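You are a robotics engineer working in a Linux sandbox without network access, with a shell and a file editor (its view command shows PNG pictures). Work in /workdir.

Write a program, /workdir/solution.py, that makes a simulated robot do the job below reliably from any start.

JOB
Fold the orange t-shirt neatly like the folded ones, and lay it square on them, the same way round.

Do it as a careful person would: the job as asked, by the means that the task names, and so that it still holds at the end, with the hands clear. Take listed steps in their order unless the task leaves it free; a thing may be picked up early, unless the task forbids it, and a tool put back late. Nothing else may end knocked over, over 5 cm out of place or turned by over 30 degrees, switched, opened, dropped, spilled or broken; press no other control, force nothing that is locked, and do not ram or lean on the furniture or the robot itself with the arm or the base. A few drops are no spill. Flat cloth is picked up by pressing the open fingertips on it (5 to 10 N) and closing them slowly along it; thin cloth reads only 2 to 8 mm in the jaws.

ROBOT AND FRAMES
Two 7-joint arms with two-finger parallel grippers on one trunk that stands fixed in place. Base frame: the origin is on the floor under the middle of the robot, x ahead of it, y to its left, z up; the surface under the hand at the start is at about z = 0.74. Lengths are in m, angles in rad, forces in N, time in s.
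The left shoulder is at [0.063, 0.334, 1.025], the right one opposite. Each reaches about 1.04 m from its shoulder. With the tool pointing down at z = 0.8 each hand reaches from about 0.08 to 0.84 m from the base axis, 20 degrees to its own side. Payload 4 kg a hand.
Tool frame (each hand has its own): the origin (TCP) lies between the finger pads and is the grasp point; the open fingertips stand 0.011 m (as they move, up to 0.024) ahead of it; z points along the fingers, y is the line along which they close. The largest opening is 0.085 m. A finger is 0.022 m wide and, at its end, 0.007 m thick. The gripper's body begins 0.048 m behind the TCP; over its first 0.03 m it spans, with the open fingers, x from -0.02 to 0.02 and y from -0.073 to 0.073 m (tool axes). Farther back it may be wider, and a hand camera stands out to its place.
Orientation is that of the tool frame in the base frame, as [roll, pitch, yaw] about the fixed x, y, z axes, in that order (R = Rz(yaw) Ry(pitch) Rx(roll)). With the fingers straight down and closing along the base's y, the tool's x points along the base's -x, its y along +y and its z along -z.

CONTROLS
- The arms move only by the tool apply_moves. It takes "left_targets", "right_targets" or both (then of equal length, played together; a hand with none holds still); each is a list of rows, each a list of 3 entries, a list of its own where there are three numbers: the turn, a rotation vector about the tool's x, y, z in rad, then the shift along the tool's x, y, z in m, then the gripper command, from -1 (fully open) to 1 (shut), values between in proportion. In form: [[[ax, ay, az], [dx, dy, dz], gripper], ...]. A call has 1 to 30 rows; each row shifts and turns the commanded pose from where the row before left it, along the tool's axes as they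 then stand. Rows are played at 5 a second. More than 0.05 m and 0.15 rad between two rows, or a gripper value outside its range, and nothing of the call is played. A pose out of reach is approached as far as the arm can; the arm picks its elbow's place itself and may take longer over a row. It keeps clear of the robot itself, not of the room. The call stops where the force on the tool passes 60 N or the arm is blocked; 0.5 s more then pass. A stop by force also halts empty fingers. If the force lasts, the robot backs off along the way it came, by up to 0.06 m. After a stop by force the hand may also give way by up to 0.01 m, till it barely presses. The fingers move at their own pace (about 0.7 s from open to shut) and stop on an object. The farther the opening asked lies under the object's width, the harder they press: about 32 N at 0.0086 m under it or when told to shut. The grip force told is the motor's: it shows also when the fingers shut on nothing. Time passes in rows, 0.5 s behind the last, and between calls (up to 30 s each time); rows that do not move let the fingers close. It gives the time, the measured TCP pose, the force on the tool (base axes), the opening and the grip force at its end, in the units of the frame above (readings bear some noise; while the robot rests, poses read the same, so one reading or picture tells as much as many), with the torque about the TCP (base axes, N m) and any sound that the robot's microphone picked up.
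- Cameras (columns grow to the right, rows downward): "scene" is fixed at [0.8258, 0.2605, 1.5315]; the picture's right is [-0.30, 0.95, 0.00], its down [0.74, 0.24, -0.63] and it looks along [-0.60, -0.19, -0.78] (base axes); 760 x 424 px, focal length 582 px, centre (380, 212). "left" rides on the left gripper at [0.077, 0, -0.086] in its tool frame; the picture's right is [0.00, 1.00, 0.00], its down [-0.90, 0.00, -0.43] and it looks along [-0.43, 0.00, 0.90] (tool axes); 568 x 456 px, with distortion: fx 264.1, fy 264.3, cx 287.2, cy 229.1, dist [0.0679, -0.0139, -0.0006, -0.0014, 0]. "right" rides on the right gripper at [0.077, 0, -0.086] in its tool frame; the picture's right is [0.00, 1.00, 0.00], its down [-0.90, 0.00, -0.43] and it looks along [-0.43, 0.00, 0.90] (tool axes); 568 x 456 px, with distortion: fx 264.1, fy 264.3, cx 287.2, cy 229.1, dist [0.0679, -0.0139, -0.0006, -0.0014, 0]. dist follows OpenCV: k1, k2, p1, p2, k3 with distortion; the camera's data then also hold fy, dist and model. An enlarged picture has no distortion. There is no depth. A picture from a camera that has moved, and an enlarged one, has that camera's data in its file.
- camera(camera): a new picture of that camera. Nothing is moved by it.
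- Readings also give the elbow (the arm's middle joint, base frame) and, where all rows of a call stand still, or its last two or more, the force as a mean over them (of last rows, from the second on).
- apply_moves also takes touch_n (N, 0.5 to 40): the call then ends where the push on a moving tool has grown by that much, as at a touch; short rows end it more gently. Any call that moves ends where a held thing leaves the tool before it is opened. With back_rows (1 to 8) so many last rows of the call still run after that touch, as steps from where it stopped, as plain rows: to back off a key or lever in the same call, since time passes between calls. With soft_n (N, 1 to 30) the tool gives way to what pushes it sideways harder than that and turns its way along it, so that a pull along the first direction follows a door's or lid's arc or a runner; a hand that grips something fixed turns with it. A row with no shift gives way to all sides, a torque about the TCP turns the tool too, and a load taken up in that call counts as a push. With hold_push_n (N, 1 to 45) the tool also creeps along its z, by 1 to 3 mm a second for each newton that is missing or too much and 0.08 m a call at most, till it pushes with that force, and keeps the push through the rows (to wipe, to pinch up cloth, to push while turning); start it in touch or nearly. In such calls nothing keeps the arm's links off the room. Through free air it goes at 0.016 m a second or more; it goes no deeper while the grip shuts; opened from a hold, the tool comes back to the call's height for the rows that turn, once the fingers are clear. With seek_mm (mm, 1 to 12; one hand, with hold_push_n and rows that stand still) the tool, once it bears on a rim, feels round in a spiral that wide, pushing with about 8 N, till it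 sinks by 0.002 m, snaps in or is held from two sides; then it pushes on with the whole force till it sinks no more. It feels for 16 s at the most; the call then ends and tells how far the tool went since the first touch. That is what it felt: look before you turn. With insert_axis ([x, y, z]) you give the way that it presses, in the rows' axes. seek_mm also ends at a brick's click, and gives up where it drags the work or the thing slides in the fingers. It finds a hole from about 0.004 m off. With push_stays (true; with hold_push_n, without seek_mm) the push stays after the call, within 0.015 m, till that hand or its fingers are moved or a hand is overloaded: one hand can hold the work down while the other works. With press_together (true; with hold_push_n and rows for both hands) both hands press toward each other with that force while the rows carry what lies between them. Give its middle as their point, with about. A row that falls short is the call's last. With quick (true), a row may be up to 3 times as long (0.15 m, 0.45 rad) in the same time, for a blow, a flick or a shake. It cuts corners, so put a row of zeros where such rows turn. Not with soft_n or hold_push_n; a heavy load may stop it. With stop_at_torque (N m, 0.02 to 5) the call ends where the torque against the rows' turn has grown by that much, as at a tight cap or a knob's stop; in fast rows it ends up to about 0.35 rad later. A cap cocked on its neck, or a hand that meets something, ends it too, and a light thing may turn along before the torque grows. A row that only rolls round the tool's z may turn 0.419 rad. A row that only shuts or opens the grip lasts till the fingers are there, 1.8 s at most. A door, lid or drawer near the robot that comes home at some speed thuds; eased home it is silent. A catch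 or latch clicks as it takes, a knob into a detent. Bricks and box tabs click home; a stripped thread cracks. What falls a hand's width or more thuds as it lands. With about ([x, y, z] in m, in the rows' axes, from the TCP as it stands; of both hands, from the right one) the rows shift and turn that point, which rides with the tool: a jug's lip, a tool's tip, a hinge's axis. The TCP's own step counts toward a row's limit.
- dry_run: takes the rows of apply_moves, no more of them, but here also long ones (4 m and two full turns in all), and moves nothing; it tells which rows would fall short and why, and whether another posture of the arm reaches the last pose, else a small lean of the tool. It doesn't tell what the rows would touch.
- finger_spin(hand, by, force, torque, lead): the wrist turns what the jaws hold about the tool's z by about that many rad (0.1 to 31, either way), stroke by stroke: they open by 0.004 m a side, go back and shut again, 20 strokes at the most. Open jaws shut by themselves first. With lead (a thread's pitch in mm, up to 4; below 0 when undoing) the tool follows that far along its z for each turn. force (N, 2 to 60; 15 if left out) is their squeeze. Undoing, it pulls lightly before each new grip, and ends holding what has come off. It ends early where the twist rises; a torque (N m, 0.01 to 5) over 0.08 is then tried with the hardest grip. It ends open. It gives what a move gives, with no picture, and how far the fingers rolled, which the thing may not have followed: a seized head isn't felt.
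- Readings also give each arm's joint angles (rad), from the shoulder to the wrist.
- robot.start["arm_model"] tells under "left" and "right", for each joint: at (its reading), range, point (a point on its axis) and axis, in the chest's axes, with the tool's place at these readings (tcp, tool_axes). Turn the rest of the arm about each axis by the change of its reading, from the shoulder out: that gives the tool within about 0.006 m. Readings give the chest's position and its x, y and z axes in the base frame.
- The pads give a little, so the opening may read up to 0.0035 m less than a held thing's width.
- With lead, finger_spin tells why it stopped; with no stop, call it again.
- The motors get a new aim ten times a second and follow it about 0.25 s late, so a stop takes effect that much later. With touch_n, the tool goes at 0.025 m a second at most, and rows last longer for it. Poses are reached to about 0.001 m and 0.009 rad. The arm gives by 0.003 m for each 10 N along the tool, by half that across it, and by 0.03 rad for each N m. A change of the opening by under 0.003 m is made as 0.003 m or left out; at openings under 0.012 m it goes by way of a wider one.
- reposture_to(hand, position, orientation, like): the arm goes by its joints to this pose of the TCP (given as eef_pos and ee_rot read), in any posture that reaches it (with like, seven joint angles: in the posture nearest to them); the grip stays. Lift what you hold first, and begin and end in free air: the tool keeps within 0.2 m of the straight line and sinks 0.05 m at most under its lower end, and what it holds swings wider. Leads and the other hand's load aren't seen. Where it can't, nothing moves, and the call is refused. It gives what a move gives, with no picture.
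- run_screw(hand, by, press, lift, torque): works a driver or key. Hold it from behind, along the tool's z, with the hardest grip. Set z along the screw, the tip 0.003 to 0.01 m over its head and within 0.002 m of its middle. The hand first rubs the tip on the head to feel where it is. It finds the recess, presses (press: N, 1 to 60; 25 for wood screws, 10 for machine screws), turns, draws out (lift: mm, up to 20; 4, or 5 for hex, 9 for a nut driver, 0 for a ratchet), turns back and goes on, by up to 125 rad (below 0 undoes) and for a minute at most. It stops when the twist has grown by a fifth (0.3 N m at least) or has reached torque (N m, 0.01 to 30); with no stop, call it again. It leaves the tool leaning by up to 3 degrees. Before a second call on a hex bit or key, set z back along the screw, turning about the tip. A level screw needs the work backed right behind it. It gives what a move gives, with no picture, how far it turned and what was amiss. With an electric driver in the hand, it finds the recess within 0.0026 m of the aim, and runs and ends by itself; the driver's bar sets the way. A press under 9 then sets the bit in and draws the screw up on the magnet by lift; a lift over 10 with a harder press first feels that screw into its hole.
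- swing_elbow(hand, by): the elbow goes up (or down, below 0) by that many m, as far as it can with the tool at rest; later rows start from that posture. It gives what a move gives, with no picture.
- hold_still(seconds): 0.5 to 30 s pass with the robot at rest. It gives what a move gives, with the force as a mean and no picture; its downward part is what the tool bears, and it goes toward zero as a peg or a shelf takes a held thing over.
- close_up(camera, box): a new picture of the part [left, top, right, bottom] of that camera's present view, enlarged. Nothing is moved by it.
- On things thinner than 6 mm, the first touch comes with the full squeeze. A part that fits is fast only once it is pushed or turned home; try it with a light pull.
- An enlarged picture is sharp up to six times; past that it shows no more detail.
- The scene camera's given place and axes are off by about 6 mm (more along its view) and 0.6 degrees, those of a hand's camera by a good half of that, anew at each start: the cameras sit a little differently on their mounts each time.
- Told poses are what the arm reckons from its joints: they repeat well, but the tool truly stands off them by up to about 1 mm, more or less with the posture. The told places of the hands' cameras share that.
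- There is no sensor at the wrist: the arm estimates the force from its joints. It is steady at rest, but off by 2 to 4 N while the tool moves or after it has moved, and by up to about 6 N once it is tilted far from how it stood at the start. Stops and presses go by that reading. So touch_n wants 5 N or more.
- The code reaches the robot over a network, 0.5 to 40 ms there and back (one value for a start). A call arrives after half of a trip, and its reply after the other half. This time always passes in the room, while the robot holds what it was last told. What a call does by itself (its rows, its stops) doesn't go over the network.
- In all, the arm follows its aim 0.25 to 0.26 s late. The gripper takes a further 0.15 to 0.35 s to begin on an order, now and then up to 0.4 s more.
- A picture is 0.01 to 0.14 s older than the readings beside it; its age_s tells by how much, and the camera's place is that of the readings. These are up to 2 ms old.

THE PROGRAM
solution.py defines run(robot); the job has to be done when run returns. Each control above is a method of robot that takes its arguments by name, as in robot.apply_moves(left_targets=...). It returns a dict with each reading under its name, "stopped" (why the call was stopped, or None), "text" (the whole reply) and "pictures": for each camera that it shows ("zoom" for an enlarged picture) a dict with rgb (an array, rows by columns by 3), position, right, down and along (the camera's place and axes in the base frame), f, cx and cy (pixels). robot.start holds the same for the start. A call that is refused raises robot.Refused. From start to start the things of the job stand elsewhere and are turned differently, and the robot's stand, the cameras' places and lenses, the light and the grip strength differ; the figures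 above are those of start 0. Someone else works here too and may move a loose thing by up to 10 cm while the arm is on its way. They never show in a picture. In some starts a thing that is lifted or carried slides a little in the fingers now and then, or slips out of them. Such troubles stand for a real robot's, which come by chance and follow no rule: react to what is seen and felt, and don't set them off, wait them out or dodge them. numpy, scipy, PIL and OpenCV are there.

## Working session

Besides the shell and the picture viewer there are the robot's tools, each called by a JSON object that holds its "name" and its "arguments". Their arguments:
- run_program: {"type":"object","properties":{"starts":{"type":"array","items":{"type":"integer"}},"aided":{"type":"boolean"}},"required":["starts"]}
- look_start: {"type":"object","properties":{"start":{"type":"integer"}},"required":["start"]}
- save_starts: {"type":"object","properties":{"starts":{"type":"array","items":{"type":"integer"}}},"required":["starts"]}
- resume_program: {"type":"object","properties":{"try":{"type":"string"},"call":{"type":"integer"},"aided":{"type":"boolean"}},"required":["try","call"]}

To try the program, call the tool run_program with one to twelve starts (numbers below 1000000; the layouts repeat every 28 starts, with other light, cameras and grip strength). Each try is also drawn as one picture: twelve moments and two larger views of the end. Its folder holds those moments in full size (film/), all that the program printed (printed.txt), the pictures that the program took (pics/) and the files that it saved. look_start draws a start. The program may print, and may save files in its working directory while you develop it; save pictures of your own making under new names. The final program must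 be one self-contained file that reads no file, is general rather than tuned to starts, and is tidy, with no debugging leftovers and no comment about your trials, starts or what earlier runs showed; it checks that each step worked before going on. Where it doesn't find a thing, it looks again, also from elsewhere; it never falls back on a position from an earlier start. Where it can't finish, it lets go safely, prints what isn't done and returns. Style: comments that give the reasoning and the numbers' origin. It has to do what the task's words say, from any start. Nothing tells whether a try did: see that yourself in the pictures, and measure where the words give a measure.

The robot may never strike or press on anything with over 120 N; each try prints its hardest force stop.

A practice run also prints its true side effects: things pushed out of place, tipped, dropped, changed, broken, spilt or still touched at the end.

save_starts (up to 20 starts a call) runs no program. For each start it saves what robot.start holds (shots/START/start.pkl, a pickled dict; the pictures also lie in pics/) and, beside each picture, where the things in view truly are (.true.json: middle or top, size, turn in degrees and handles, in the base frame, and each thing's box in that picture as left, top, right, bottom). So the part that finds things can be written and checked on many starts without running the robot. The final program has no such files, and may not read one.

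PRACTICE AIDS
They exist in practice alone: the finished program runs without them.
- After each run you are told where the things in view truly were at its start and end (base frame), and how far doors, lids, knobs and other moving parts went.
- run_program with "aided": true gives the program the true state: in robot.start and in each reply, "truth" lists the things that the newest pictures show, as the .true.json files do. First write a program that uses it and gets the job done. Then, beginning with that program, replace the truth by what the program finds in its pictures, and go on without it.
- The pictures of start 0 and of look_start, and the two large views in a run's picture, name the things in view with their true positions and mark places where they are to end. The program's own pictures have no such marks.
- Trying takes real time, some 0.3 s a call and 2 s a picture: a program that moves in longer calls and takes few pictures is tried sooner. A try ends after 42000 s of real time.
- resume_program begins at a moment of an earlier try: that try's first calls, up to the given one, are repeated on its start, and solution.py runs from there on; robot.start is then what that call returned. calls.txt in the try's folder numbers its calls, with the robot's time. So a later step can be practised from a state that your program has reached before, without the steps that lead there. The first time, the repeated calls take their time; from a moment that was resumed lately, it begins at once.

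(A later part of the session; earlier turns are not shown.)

View /workdir/v/p.jpg

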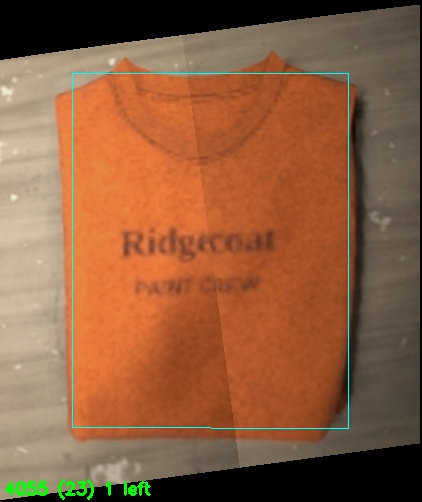

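```bash
cd /workdir; wc -l dev/src/*; cat dev/src/a_head.py dev/src/b_arms.py
```

```text
   75 dev/src/a_head.py
  210 dev/src/b_arms.py
  263 dev/src/c_see.py
  545 dev/src/d_job.py
 1093 total
"""Fold the orange t-shirt like those on the pile and lay it on them.

The cloth is too soft to be flipped over by an edge, and a pinch takes only its top sheets,
so every step lets gravity do the shaping:
 1. Hang the heap by its two outermost tips, the sleeves, and lay it out to bare the hem.
 2. Hang it by the hem corners and lay it flat, print up, collar away from the robot.
 3. Lift it where it is to fold across, and lay it down doubled, with its lower half underneath.
 4. Lift it by one long fold line, so that the flap on that side hangs behind the body, and lower
    it onto the pile in a zigzag: the other flap goes down first, then the body over both flaps.
All places come from the hand cameras, whose pictures are projected onto the table's plane.
Lengths are in m; angles in degrees, except in the rows sent to the robot.
"""
from itertools import product

import cv2
import numpy as np
from scipy import ndimage
from scipy.signal import detrend
from scipy.spatial.distance import cdist
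from scipy.spatial.transform import Rotation

HANDS = ("left", "right")
SIDE = {"left": 1, "right": -1}
UP = np.array([0.0, 0.0, 1.0])
CELL = 0.002                                        # of all maps: about one pixel from 0.55 m

# From the robot's description.
TABLE = 0.74
FULL_OPENING = 0.085
TIP_AHEAD, TIP_HALF_WIDTH = 0.024, 0.011            # the shut fingertips, from the TCP
CAMERA_PLACE = np.array([0.077, 0.0, -0.086])       # tool frame
CAMERA_TILT = 25.5                                  # its view is turned so far from the fingers
SHOULDER = {"left": np.array([0.063, 0.334, 1.025]), "right": np.array([0.063, -0.334, 1.025])}
POST = np.array([-0.04, 0.0])                       # the trunk's upright, as the scene camera shows it
UPPER_ARM, FOREARM, WRIST_TO_TCP = 0.421, 0.314, 0.311      # distances in its arm model
EASY_SPAN = UPPER_ARM + FOREARM - 0.03              # shoulder to wrist, with the elbow still bent
# Corners of the gripper's body and of a 9 cm wide camera housing, in the tool frame.
HAND_CORNERS = np.array([[x, side * y, z] for side in (-1, 1) for x, y, z in
                         ((0.02, 0.073, -0.048), (-0.02, 0.073, -0.048), (0.095, 0.045, -0.07))])


class Trouble(Exception):
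    """A step did not work; the text says what was seen or felt."""


def unit(vector):
    return vector / np.linalg.norm(vector, axis=-1, keepdims=True)


def direction(azimuth):
    return np.stack([np.cos(np.radians(azimuth)), np.sin(np.radians(azimuth))], -1)


def azimuth_of(vector):
    return float(np.degrees(np.arctan2(vector[1], vector[0])))


class Frame:
    """Axes on the table: `ahead` points the way of the collar, `left` across it."""

    def __init__(self, origin, heading):
        self.origin, self.heading = np.asarray(origin, float), float(heading)
        self.ahead, self.left = direction(heading), direction(heading + 90)

    def point(self, ahead, left):
        return self.origin + np.multiply.outer(ahead, self.ahead) + np.multiply.outer(left, self.left)

    def local(self, points):
        offset = np.asarray(points) - self.origin
        return offset @ self.ahead, offset @ self.left

    def patch(self, ahead, left):
        """A grid of points between two limits each way."""
        return self.point(*np.meshgrid(np.arange(*ahead, CELL), np.arange(*left, CELL), indexing="ij"))


# ---------------------------------------------------------------- poses that the arms can reach
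# A pose is (position, turn), the turn as a matrix. These functions also take stacks of poses.

def rotation(axis, angle):
    return Rotation.from_rotvec(np.asarray(angle)[..., None] * axis, degrees=True).as_matrix()


def tilt(lean, toward):
    """The turn that swings downward fingers by `lean` toward an azimuth."""
    return rotation(np.insert(direction(toward - 90), 2, 0, -1), lean)


def tool(yaw, lean=0.0):
    """Fingers down, camera on the side of azimuth `yaw`; they close across that azimuth.
    A lean toward the camera's side keeps both fingertips level."""
    return tilt(lean, yaw) @ rotation(UP, yaw) @ np.diag([1.0, -1.0, -1.0])


def bearing(hand, point):
    return azimuth_of(np.asarray(point)[:2] - SHOULDER[hand][:2])


def tip_pose(xy, z, turn):
    """The TCP pose that puts the lowest corner of the fingertips at (xy, z)."""
    width, fingers = turn[..., 0], turn[..., 2]
    tip = TIP_AHEAD * fingers - TIP_HALF_WIDTH * np.clip(width[..., 2:] / 0.25, -1, 1) * width
    tip[..., 2] = TIP_AHEAD * fingers[..., 2] - TIP_HALF_WIDTH * abs(width[..., 2])
    return np.insert(np.asarray(xy, float), 2, z, -1) - tip, turn


def arm_joints(hand, position, turn):
    """Shoulder, elbow and wrist at a TCP pose, with the elbow up."""
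    shoulder, wrist = SHOULDER[hand], position - WRIST_TO_TCP * turn[..., 2]
    span, along = np.linalg.norm(wrist - shoulder, axis=-1, keepdims=True), unit(wrist - shoulder)
    cosine = np.minimum(1.0, (UPPER_ARM ** 2 + span ** 2 - FOREARM ** 2) / (2 * UPPER_ARM * span))
    raised = np.sqrt(1 - cosine ** 2) * unit(UP - along[..., 2:] * along + 1e-9)
    return np.broadcast_arrays(shoulder, shoulder + UPPER_ARM * (cosine * along + raised), wrist)


def arm_points(hand, position, turn):
    """Points along an arm, from the foot of its column to the gripper's body and on toward the
    camera, which needs 0.03 less room than a link."""
    joints, camera = arm_joints(hand, position, turn), position + turn @ (CAMERA_PLACE - [0.03, 0, 0])
    chain = np.array([joints[0] - 0.25 * UP, *joints, position - 0.1 * turn[..., 2], camera])
    return np.concatenate(np.linspace(chain[:-1], chain[1:], 8))


def strain(hand, position, turn, other=None):
    """How far a pose lies outside the arm's easy range; 0 inside it. The wrist can be 0.245 to
    0.735 from the shoulder and bend by 2.04 rad; near those limits rows fall short. Links are
    0.09 thick, so their axes keep 0.15 from the post and 0.125 from `other`, the other arm's points."""
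    shoulder, elbow, wrist = arm_joints(hand, position, turn)
    span = np.linalg.norm(wrist - shoulder, axis=-1)
    bend = np.arccos(np.clip((unit(wrist - elbow) * turn[..., 2]).sum(-1), -1, 1))
    points = arm_points(hand, position, turn)
    excess = [0 * span, span - EASY_SPAN, 0.28 - span, 0.2 * (bend - 1.85),
              0.15 - np.linalg.norm(points[..., :2] - POST, axis=-1).min(0)]
    if other is not None:
        excess.append(0.125 - cdist(other, points.reshape(-1, 3)).min(0).reshape(points.shape[:-1]).min(0))
    return np.max(excess, 0)


def carry_pose(hand, xy, z, turn, floor=TABLE, other=None, toward=None):
    """Fingertips at (xy, z), leaning from `turn` no more than the reach asks for: toward the azimuth
    given, or away from the shoulder. The hand is raised where its body or camera would come within
    10 mm of the floor."""
    toward = np.clip(bearing(hand, xy), -70, 70) if toward is None else toward
    positions, turns = tip_pose(xy, z, tilt(sorted(range(-30, 91, 2), key=abs), toward) @ turn)
    positions[:, 2] = np.maximum(positions[:, 2], floor + 0.01 - (turns[:, 2] @ HAND_CORNERS.T).min(1))
    first = np.argmin(strain(hand, positions, turns, other))
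    return positions[first], turns[first]


def hover_pose(hand, xy, z, turn, other=None):
    """Fingertips at height z over xy, or drawn back toward the shoulder till the arm is at ease."""
    positions, _ = tip_pose(xy - np.arange(0, 0.3, 0.02)[:, None] * direction(bearing(hand, xy)), z, turn)
    return positions[np.argmin(strain(hand, positions, turn, other))], turn


class Grasp:
    """How a hand pinches at a place on the table: with the yaw asked for, or as near it as the reach
    and `other`, the other arm's points, allow."""

    def __init__(self, hand, xy, yaw, other=None):
        self.xy = np.asarray(xy, float)
        # Leaning back by more than 18 degrees brings the camera down to the table. Half a turn
        # closes the same way, so it costs little; the last joint allows 150 degrees each way.
        awkward, change, lean = np.transpose(sorted(
            (((change + 90) % 180 - 90) ** 2 + 0.1 * change ** 2 + 0.5 * lean ** 2, change, lean)
            for change in range(-180, 180, 6) for lean in range(-18, 61, 3)
            if abs(yaw + change - bearing(hand, xy)) < 150))
        turns = tool(yaw + change, lean)
        excess = strain(hand, *tip_pose(xy, TABLE + (0.03 if other is None else 0.06), turns), other)
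        first = np.argmin(excess)
        self.excess, self.yaw, self.lean, self.turn = excess[first], yaw + change[first], lean[first], turns[first]
        self.cost = self.excess + 2e-5 * awkward[first]     # 30 degrees of yaw weigh as 0.02 of strain

    def pose(self, height, shift=0.0):
        """`height` over the place, and `shift` along the fingers' width."""
        return tip_pose(self.xy + shift * direction(self.yaw), TABLE + height, self.turn)


def view_pose(hand, target):
    """A pose whose camera looks at `target` from 0.56 over the table, as steeply as the reach allows.
    The middle of the picture's clear part lies 16.5 degrees above the camera's axis."""
    above, easy = np.array([*target, TABLE + 0.56]), SHOULDER[hand] + [0.35, 0, 0.2]
    for share in np.linspace(0, 1, 21):
        eye = above + share * (easy - above)
        turn = tool(0, CAMERA_TILT - 16.5 + np.degrees(np.arctan2(target[0] - eye[0], eye[2] - TABLE)))
        if strain(hand, eye - turn @ CAMERA_PLACE, turn) == 0:
            break
    return eye - turn @ CAMERA_PLACE, turn


# ---------------------------------------------------------------- moving

class Arms:
    """Plays paths given in the base frame. A stop on a path maps each moving hand to
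    (position, turn) or (position, turn, opening)."""

    ROW_SHIFT, ROW_TURN = 0.045, 0.135      # a tenth under what a row may do

    def __init__(self, robot):
        self.robot, self.reading = robot, robot.start
        self.aim = {hand: (*self.measured(hand), FULL_OPENING) for hand in HANDS}
        self.camera_offset = {hand: np.zeros(3) for hand in HANDS}      # from its told place, tool frame

    def measured(self, hand):
        return (np.array(self.reading[hand + "_eef_pos"], float),
                Rotation.from_euler("xyz", self.reading[hand + "_ee_rot"]).as_matrix())

    def miss(self, stop):
        """The largest distance of a hand from a stop, a radian counting as 0.15 m."""
        gaps = []
        for hand, pose in stop.items():
            position, turn = self.measured(hand)
            gaps += [np.linalg.norm(pose[0] - position), 0.15 * Rotation.from_matrix(turn.T @ pose[1]).magnitude()]
        return max(gaps)

    def holds(self, hand):
        """Shut on nothing the jaws read 0; one sheet of this cloth reads about 2 mm."""
        return self.aim[hand][2] == 0 and self.reading[hand + "_gripper_width"] > 0.0008

    def track(self, stops, step):
        """The stops with as many poses between them as the rows' limits need."""
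        last = {hand: self.aim[hand] for hand in stops[0]}
        poses = []
        for stop in stops:
            goal = {hand: (*stop[hand], last[hand][2])[:3] for hand in last}
            turns = {hand: Rotation.from_matrix(last[hand][1].T @ goal[hand][1]).as_rotvec() for hand in last}
            count = int(max(max(np.linalg.norm(goal[hand][0] - last[hand][0]) / step,
                                np.linalg.norm(turns[hand]) / self.ROW_TURN) for hand in last)) + 1
            for share in np.arange(1, count + 1) / count:
                poses.append({hand: ((1 - share) * position + share * goal[hand][0],
                                     turn @ Rotation.from_rotvec(share * turns[hand]).as_matrix(),
                                     (1 - share) * opening + share * goal[hand][2])
                              for hand, (position, turn, opening) in last.items()})
            last = goal
        return poses

    def go(self, *stops, step=ROW_SHIFT):
        """Play a path in calls of 30 rows. A row that falls short ends its call, and the robot then
        counts from where the hand is; so each call is reckoned from the measured poses."""
        poses, shortfalls = self.track(stops, step), 0
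        while poses:
            part, targets = poses[:30], {}
            for hand in part[0]:
                chain = [self.aim[hand]] + [pose[hand] for pose in part]
                targets[hand + "_targets"] = [
                    [Rotation.from_matrix(turn.T @ goal_turn).as_rotvec().tolist(),
                     (turn.T @ (goal - position)).tolist(), float(np.clip(1 - 2 * opening / FULL_OPENING, -1, 1))]
                    for (position, turn, _), (goal, goal_turn, opening) in zip(chain, chain[1:])]
            self.reading = self.robot.apply_moves(**targets, quick=step > self.ROW_SHIFT)
            short = bool(self.reading["stopped"]) or self.miss(part[-1]) > 0.012
            row = int(np.argmin([self.miss(pose) for pose in part])) if short else len(part) - 1
            for hand in part[0]:
                self.aim[hand] = (*self.measured(hand), part[row][hand][2])
            shortfalls += short
            if self.reading["stopped"] or shortfalls > 5:
                raise Trouble(self.reading["stopped"] or "the arms cannot follow the path")
            rest = poses[row + 1 + short:]      # without the row that could not be reached
            poses = self.track(rest, step) if rest else []

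    def unwind(self, hand, position, turn):
        """Rows let the elbow and wrist wind up over time, while `strain` reckons with the elbow up.
        So an arm that has left its plain posture, or has far to turn, goes to the pose by its joints."""
        joints = self.reading[hand + "_joint angles"]
        swing = Rotation.from_matrix(self.aim[hand][1].T @ turn).magnitude()
        if -0.7 < joints[2] < 0.3 and abs(joints[4]) < 1.2 and swing < 2.2:     # above 0 the elbow turns inward
            return
        toward = bearing(hand, position)
        first, last = -SIDE[hand] * np.radians([toward, (azimuth_of(turn[:, 0]) - toward + 180) % 360 - 180])
        try:
            self.reading = self.robot.reposture_to(
                hand=hand, position=position.tolist(), orientation=Rotation.from_matrix(turn).as_euler("xyz").tolist(),
                like=[first, 0.4, 0.0, 1.4, 0.0, 1.3, last])
            self.aim[hand] = (*self.measured(hand), self.aim[hand][2])
        except self.robot.Refused:
            pass                        # it stays as it is, and rows take it on from there

    def travel(self, hand, position, turn, opening=FULL_OPENING):
        """Take an empty hand through free air. A row of rest lets it settle, as a picture may be 0.14 s old."""
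        self.unwind(hand, position, turn)
        self.go(*[{hand: (position, turn, opening)}] * 2)

    def picture(self, hand):
        picture = self.robot.camera(camera=hand)["pictures"][hand]
        return {**picture, "position": picture["position"] + self.aim[hand][1] @ self.camera_offset[hand]}
```

```bash
cd /workdir; cat dev/src/c_see.py
```

```text
# ---------------------------------------------------------------- the table from above

GRID = np.stack(np.meshgrid(np.arange(0.10, 1.30, CELL), np.arange(-0.80, 1.00, CELL), indexing="ij"), -1)
CLOTH = TABLE + 0.003                               # the height of flat cloth's outline


def project(picture, xy, z):
    """The pixels at which a hand camera shows the points (xy, z), and how finely it shows them:
    0 outside the picture and in its lower part, where the fingers are."""
    offset = np.concatenate([xy, np.full_like(xy[..., :1], z)], -1) - np.asarray(picture["position"])
    depth = np.maximum(offset @ np.asarray(picture["along"]), 1e-3)
    x, y = (np.clip(offset @ np.asarray(picture[axis]) / depth, -1.3, 1.3) for axis in ("right", "down"))
    k1, k2, p1, p2, k3 = picture.get("dist", np.zeros(5))
    r2 = x * x + y * y
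    radial = 1 + r2 * (k1 + r2 * (k2 + r2 * k3))
    # OpenCV counts from the middle of the first pixel, the camera's data from its corner.
    u = picture["f"] * (x * radial + 2 * p1 * x * y + p2 * (r2 + 2 * x * x)) + picture["cx"] - 0.5
    v = picture.get("fy", picture["f"]) * (y * radial + p1 * (r2 + 2 * y * y) + 2 * p2 * x * y) + picture["cy"] - 0.5
    rows, columns = picture["rgb"].shape[:2]
    clear = (y < 0.12) & (u > 2) & (u < columns - 3) & (v > 2) & (v < rows - 3)
    return u.astype(np.float32), v.astype(np.float32), clear / (offset * offset).sum(-1)


def shades(picture):
    """Per pixel: orangeness, which is 0 half-way between table and cloth, and log brightness."""
    rgb = cv2.GaussianBlur(picture["rgb"].astype(np.float32), (0, 0), 0.8) + 4
    red, green, blue = np.moveaxis(rgb, -1, 0)
    # log(red / green) hardly changes from light to shadow: about 0.1 on the wood, 0.65 on the cloth.
    # On the cloth log(green / blue) is about as large; yellow and brown things have four times that.
    redness, warmth = np.log(red / green), np.log(red / blue)
    redness[warmth - redness > np.maximum(2.2 * redness, 0.6)] = 0.1
    lit = redness[red > 60]
    wood, cloth = np.median(np.append(lit[lit < 0.3], 0.1)), np.median(np.append(lit[lit >= 0.38], 0.65))
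    # In a lamp's glare red is at the top of its range, and the cloth pales as green rises. It still
    # lacks blue: log(red / blue) stays near 1.9 log(265 / green), and at least 0.2 over bright wood's.
    bright_wood = np.median(np.append(warmth[(green > 150) & (green < 225) & (redness < 0.2)], 0.45))
    pale_cloth = np.maximum(1.9 * np.log(265 / green), bright_wood + 0.2)
    in_glare = (red > 220) & (green > 150) & (warmth > (bright_wood + pale_cloth) / 2)
    redness[in_glare] = cloth
    return np.dstack([redness - (wood + cloth) / 2, np.log(rgb.mean(-1))]).astype(np.float32)


def polygon_mask(points):
    mask = np.zeros(GRID.shape[:2], np.uint8)
    cells = np.round((np.asarray(points) - GRID[0, 0]) / CELL).astype(np.int32)
    cv2.fillConvexPoly(mask, cv2.convexHull(cells[:, ::-1].copy()), 1)
    return mask > 0


def sample(image, points):
    """A map's values at points on the table."""
    cells = (np.asarray(points) - GRID[0, 0]) / CELL
    return ndimage.map_coordinates(image.astype(np.float32), np.moveaxis(cells, -1, 0), order=1)


class TopView:
    """Pictures put together on the plane at height z. With a pile given, it and what it hides
    count as unseen, since it has the shirt's colour."""

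    def __init__(self, pictures, z=CLOTH, pile=None):
        finest = np.zeros(GRID.shape[:2])
        values = np.zeros((*finest.shape, 2), np.float32)
        for picture in pictures:
            u, v, fineness = project(picture, GRID, z)
            if pile:
                fineness[polygon_mask(pile.silhouette(np.asarray(picture["position"]), z))] = 0
            finer = fineness > finest
            values[finer] = cv2.remap(shades(picture), u, v, cv2.INTER_LINEAR)[finer]
            finest[finer] = fineness[finer]
        self.seen, self.brightness = finest > 0, values[..., 1]
        # Closing bridges the dark creases, opening drops specks of noise.
        orange = (self.seen & (values[..., 0] > 0)).astype(np.uint8)
        orange = cv2.morphologyEx(orange, cv2.MORPH_CLOSE, np.ones((3, 3), np.uint8))
        self.orange = ndimage.binary_fill_holes(cv2.morphologyEx(orange, cv2.MORPH_OPEN, np.ones((3, 3), np.uint8)))

    def patches(self):
        """The masks of the orange things of 0.02 m2 or more (a fifth of a folded shirt), largest first."""
        labels, count = ndimage.label(self.orange)
        areas = np.bincount(labels.ravel(), minlength=count + 1) * CELL ** 2
        return [labels == label for label in np.argsort(-areas) if label and areas[label] > 0.02]

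    def cut_off(self, mask):
        """How much of a patch's outline, in m, borders on what was not seen."""
        return CELL * np.count_nonzero(ndimage.binary_dilation(mask) & ~self.seen)

    def patch_at(self, xy):
        """The mask of the orange thing at a place, or None unless all of it was seen."""
        masks = [mask for mask in self.patches() if sample(mask, xy[None])[0] > 0.5]
        return masks[0] if masks and self.cut_off(masks[0]) < 0.02 else None

    def edge(self, mask, points, way):
        """How far from each point a patch ends along `way`; nan where that end was not seen."""
        steps = np.arange(-0.9, 0.9, CELL / 2)
        inside = sample(mask, points[:, None] + steps[:, None] * way) > 0.5
        ends = steps[len(steps) - 1 - np.argmax(inside[:, ::-1], 1)] + CELL / 4
        visible = sample(self.seen, points + (ends[:, None] + 0.005) * way) > 0.99
        return np.where(inside.any(1) & visible, ends, np.nan)


def contour_of(mask):
    """A patch's outline as cells (column, row)."""
    return max(cv2.findContours(mask.astype(np.uint8), cv2.RETR_EXTERNAL, cv2.CHAIN_APPROX_NONE)[0], key=len)


def places(cells):
    return np.asarray(cells, float).reshape(-1, 2)[:, ::-1] * CELL + GRID[0, 0]


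def box_of(mask):
    """The smallest rectangle round a patch: its frame (along the longer side, facing away from
    the robot), its length and width, and the share of it that the patch fills."""
    corners = places(cv2.boxPoints(cv2.minAreaRect(contour_of(mask))))
    short, long = sorted((corners[1] - corners[0], corners[2] - corners[1]), key=np.linalg.norm)
    length, width = np.linalg.norm(long), np.linalg.norm(short)
    frame = Frame(corners.mean(0), (azimuth_of(long) + 90) % 180 - 90)
    return frame, length, width, mask.sum() * CELL ** 2 / (length * width)


def find_collar(mask, heading):
    """Slide a collar's outline along the end of a patch that faces `heading`. Gives by how much it
    fits better than a straight line (0.002 at a collar, below 0 elsewhere), and the middle of the
    line between the collar's tips. They stand 0.148 apart and 0.017 beyond the back of the neck."""
    across = np.arange(-55, 56) * CELL
    shape = np.interp(abs(across), (0, 0.04, 0.06, 0.074, 0.094, 0.11), (0.018, 0.014, 0.009, 0.001, 0.014, 0.021))
    frame = Frame(GRID[mask].mean(0), heading)
    ahead, left = frame.local(GRID[mask])
    outline = ndimage.maximum(ahead, np.round(left / CELL).astype(int) + 1000, np.arange(-150, 151) + 1000)
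    pieces = np.lib.stride_tricks.sliding_window_view(outline, len(across))
    ends = (pieces + shape).mean(1)
    gains = abs(detrend(pieces)).mean(1) - abs(detrend(pieces + shape)).mean(1)
    # A shoulder can look much alike, but it lies 0.02 or more behind the patch's very end.
    gains -= 0.1 * np.maximum(0, outline.max() - ends)
    best = np.argmax(gains)
    return gains[best], frame.point(ends[best], (best - len(gains) // 2) * CELL)


def find_table(pictures, things):
    """The x of the table's near and far edge: the first clear steps in brightness or colour
    before and behind the things on it. Grain and shadows stay under 0.15, the edges are over 0.5."""
    (near, right), (far, left) = things.min(0), things.max(0)
    band, x = GRID[:, (GRID[0, :, 1] > right - 0.05) & (GRID[0, :, 1] < left + 0.15)], GRID[:, 0, 0]
    changes = []
    for picture in pictures:
        u, v, fineness = project(picture, band, TABLE)
        values = cv2.remap(shades(picture), u, v, cv2.INTER_LINEAR)
        bare = ndimage.binary_erosion((fineness > 0) & (values[..., 0] < 0), iterations=4)
        changes.append(np.ma.array(np.roll(values, -3, 0) - np.roll(values, 3, 0), mask=np.dstack([~bare] * 2)))
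    changes = np.ma.concatenate(changes, 1)
    seen = changes[..., 0].count(1) >= 40
    step = seen * np.linalg.norm(np.ma.median(changes, 1).filled(0) * [4, 1], axis=1)
    edges = x[(step > 0.28) & (step == ndimage.maximum_filter1d(step, 9))]
    before, behind = edges[(edges < near + 0.005) & (edges > near - 0.15)], edges[edges > far + 0.1]
    return (before[-1] if len(before) else near), (behind[0] if len(behind) else x[seen][-1])


class Pile(Frame):
    """The folded shirts: a frame at their middle, their size and the height of their top."""

    def __init__(self, origin, heading, length, width, top):
        super().__init__(origin, heading)
        self.length, self.width, self.top = length, width, top

    def corners(self, margin=0.0):
        return self.point(np.array([1, 1, -1, -1]) * (self.length / 2 + margin),
                          np.array([1, -1, -1, 1]) * (self.width / 2 + margin))

    def covers(self, xy, margin):
        ahead, left = self.local(xy)
        return abs(ahead) < self.length / 2 + margin and abs(left) < self.width / 2 + margin

    def silhouette(self, eye, z):
        """Points round what the pile covers of the plane at height z, seen from `eye`."""
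        corners = self.corners(0.015)
        return np.vstack([corners, eye[:2] + (corners - eye[:2]) * (eye[2] - z) / (eye[2] - self.top)])


def detail(picture, brightness, patch, z):
    """A patch of the plane at height z. The hand's shadow moves with it, so only fine detail is kept."""
    view = cv2.remap(brightness, *project(picture, patch, z)[:2], cv2.INTER_LINEAR)
    return view - cv2.GaussianBlur(view, (0, 0), 4)


def shift_between(pictures, centre):
    """How far the second of two pictures from one spot shows the table from where the first does;
    nothing if they hardly agree. They are compared 0.15 round `centre`, shifted by up to 0.03."""
    patch = Frame(centre, 0).patch((-0.18, 0.18), (-0.18, 0.18))
    first, second = (detail(picture, shades(picture)[..., 1].copy(), patch, TABLE) for picture in pictures)
    scores = cv2.matchTemplate(second, first[15:-15, 15:-15], cv2.TM_CCOEFF_NORMED)
    scores = cv2.resize(scores, None, fx=5, fy=5, interpolation=cv2.INTER_CUBIC)
    best = np.array(np.unravel_index(np.argmax(scores), scores.shape))
    return (best - (len(scores) - 1) / 2) * CELL / 5 * (scores.max() > 0.3)


def height_of(pictures, patch, lowest=0.005, highest=0.12, where=Ellipsis):
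    """The height, within limits over the table, at which two pictures of one camera agree best on a patch."""
    images = [shades(picture)[..., 1].copy() for picture in pictures]
    heights, scores = TABLE + np.arange(lowest, highest, 0.001), []
    for z in heights:
        details = [detail(picture, image, patch, z)[where].ravel() for picture, image in zip(pictures, images)]
        scores.append(np.corrcoef(details)[0, 1])
    return float(heights[np.argmax(scores)])


def table_error(pictures, centre):
    """By how much two pictures of one camera show the bare table round `centre` too high;
    nothing if hardly any of it is bare."""
    patch = Frame(centre, 0).patch((-0.14, 0.22), (-0.35, 0.35))
    views = [TopView([picture]) for picture in pictures]
    bare = ndimage.binary_erosion(np.all([view.seen & ~view.orange for view in views], 0), iterations=12)
    bare = sample(bare, patch) > 0.5
    return height_of(pictures, patch, -0.025, 0.025, bare) - TABLE if bare.mean() > 0.03 else 0.0


def measure_pile(pictures, rough):
    """The pile in two pictures from above it, or None where they don't show all of it."""
    top = height_of(pictures, rough.patch((-0.12, 0.16), (-0.10, 0.10)))
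    view = TopView(pictures, top)
    mask = view.patch_at(rough.origin)
    if mask is None:
        return None
    frame, _, _, filled = box_of(mask)
    heading = max((frame.heading, frame.heading + 180), key=lambda heading: find_collar(mask, heading)[0])
    frame, (gain, collar) = Frame(frame.origin, heading), find_collar(mask, heading)
    if filled < 0.85 or gain < 0:
        return None
    along, across = frame.point(np.linspace(-0.12, 0.10, 23), 0), frame.point(0, np.linspace(-0.1, 0.1, 21))
    width = sum(np.nanmedian(view.edge(mask, along, way)) for way in (frame.left, -frame.left))
    # A lower shirt may stand out at one side, so it is the top one's collar that gives the middle line.
    (front, middle), back = frame.local(collar), np.nanmedian(view.edge(mask, across, -frame.ahead))
    return Pile(frame.point((front - back) / 2, middle), heading, front + back, width, top)


def near_right_corner(pictures, pile):
    """The frame at that corner of the pile, along its right edge; or None. The shirt never covers it."""
    view, expected = TopView(pictures, pile.top), polygon_mask(pile.corners())
    mask = max(view.patches(), key=lambda mask: (mask & expected).sum(), default=view.orange)
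    ahead = np.arange(-0.12, 0.10, 0.01)
    side = straight_line(ahead, -view.edge(mask, pile.point(ahead, 0), -pile.left))
    if not side:
        return None
    edge = Frame(pile.point(0, side[1]), pile.heading + np.degrees(np.arctan(side[0])))
    back = view.edge(mask, edge.point(0, np.arange(0.03, 0.12, 0.01)), -edge.ahead)
    return None if np.isnan(back).all() else Frame(edge.point(-np.nanmedian(back), 0), edge.heading)


def outermost(mask, way, inset):
    """The place farthest along `way` that is at least `inset` inside a patch."""
    inner = GRID[ndimage.distance_transform_edt(mask) * CELL >= inset]
    if not len(inner):
        raise Trouble("no part of the shirt lies in reach")
    return inner[np.argmax(inner @ way)]


def straight_line(positions, values):
    """(slope, offset) of a line through the values that were seen, deaf to a few strays; or None."""
    positions, values = positions[np.isfinite(values)], values[np.isfinite(values)]
    if len(values) < 6:
        return None
    first, second = np.triu_indices(len(values), 1)
    slope = np.median((values[second] - values[first]) / (positions[second] - positions[first]))
    return slope, np.median(values - slope * positions)
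```

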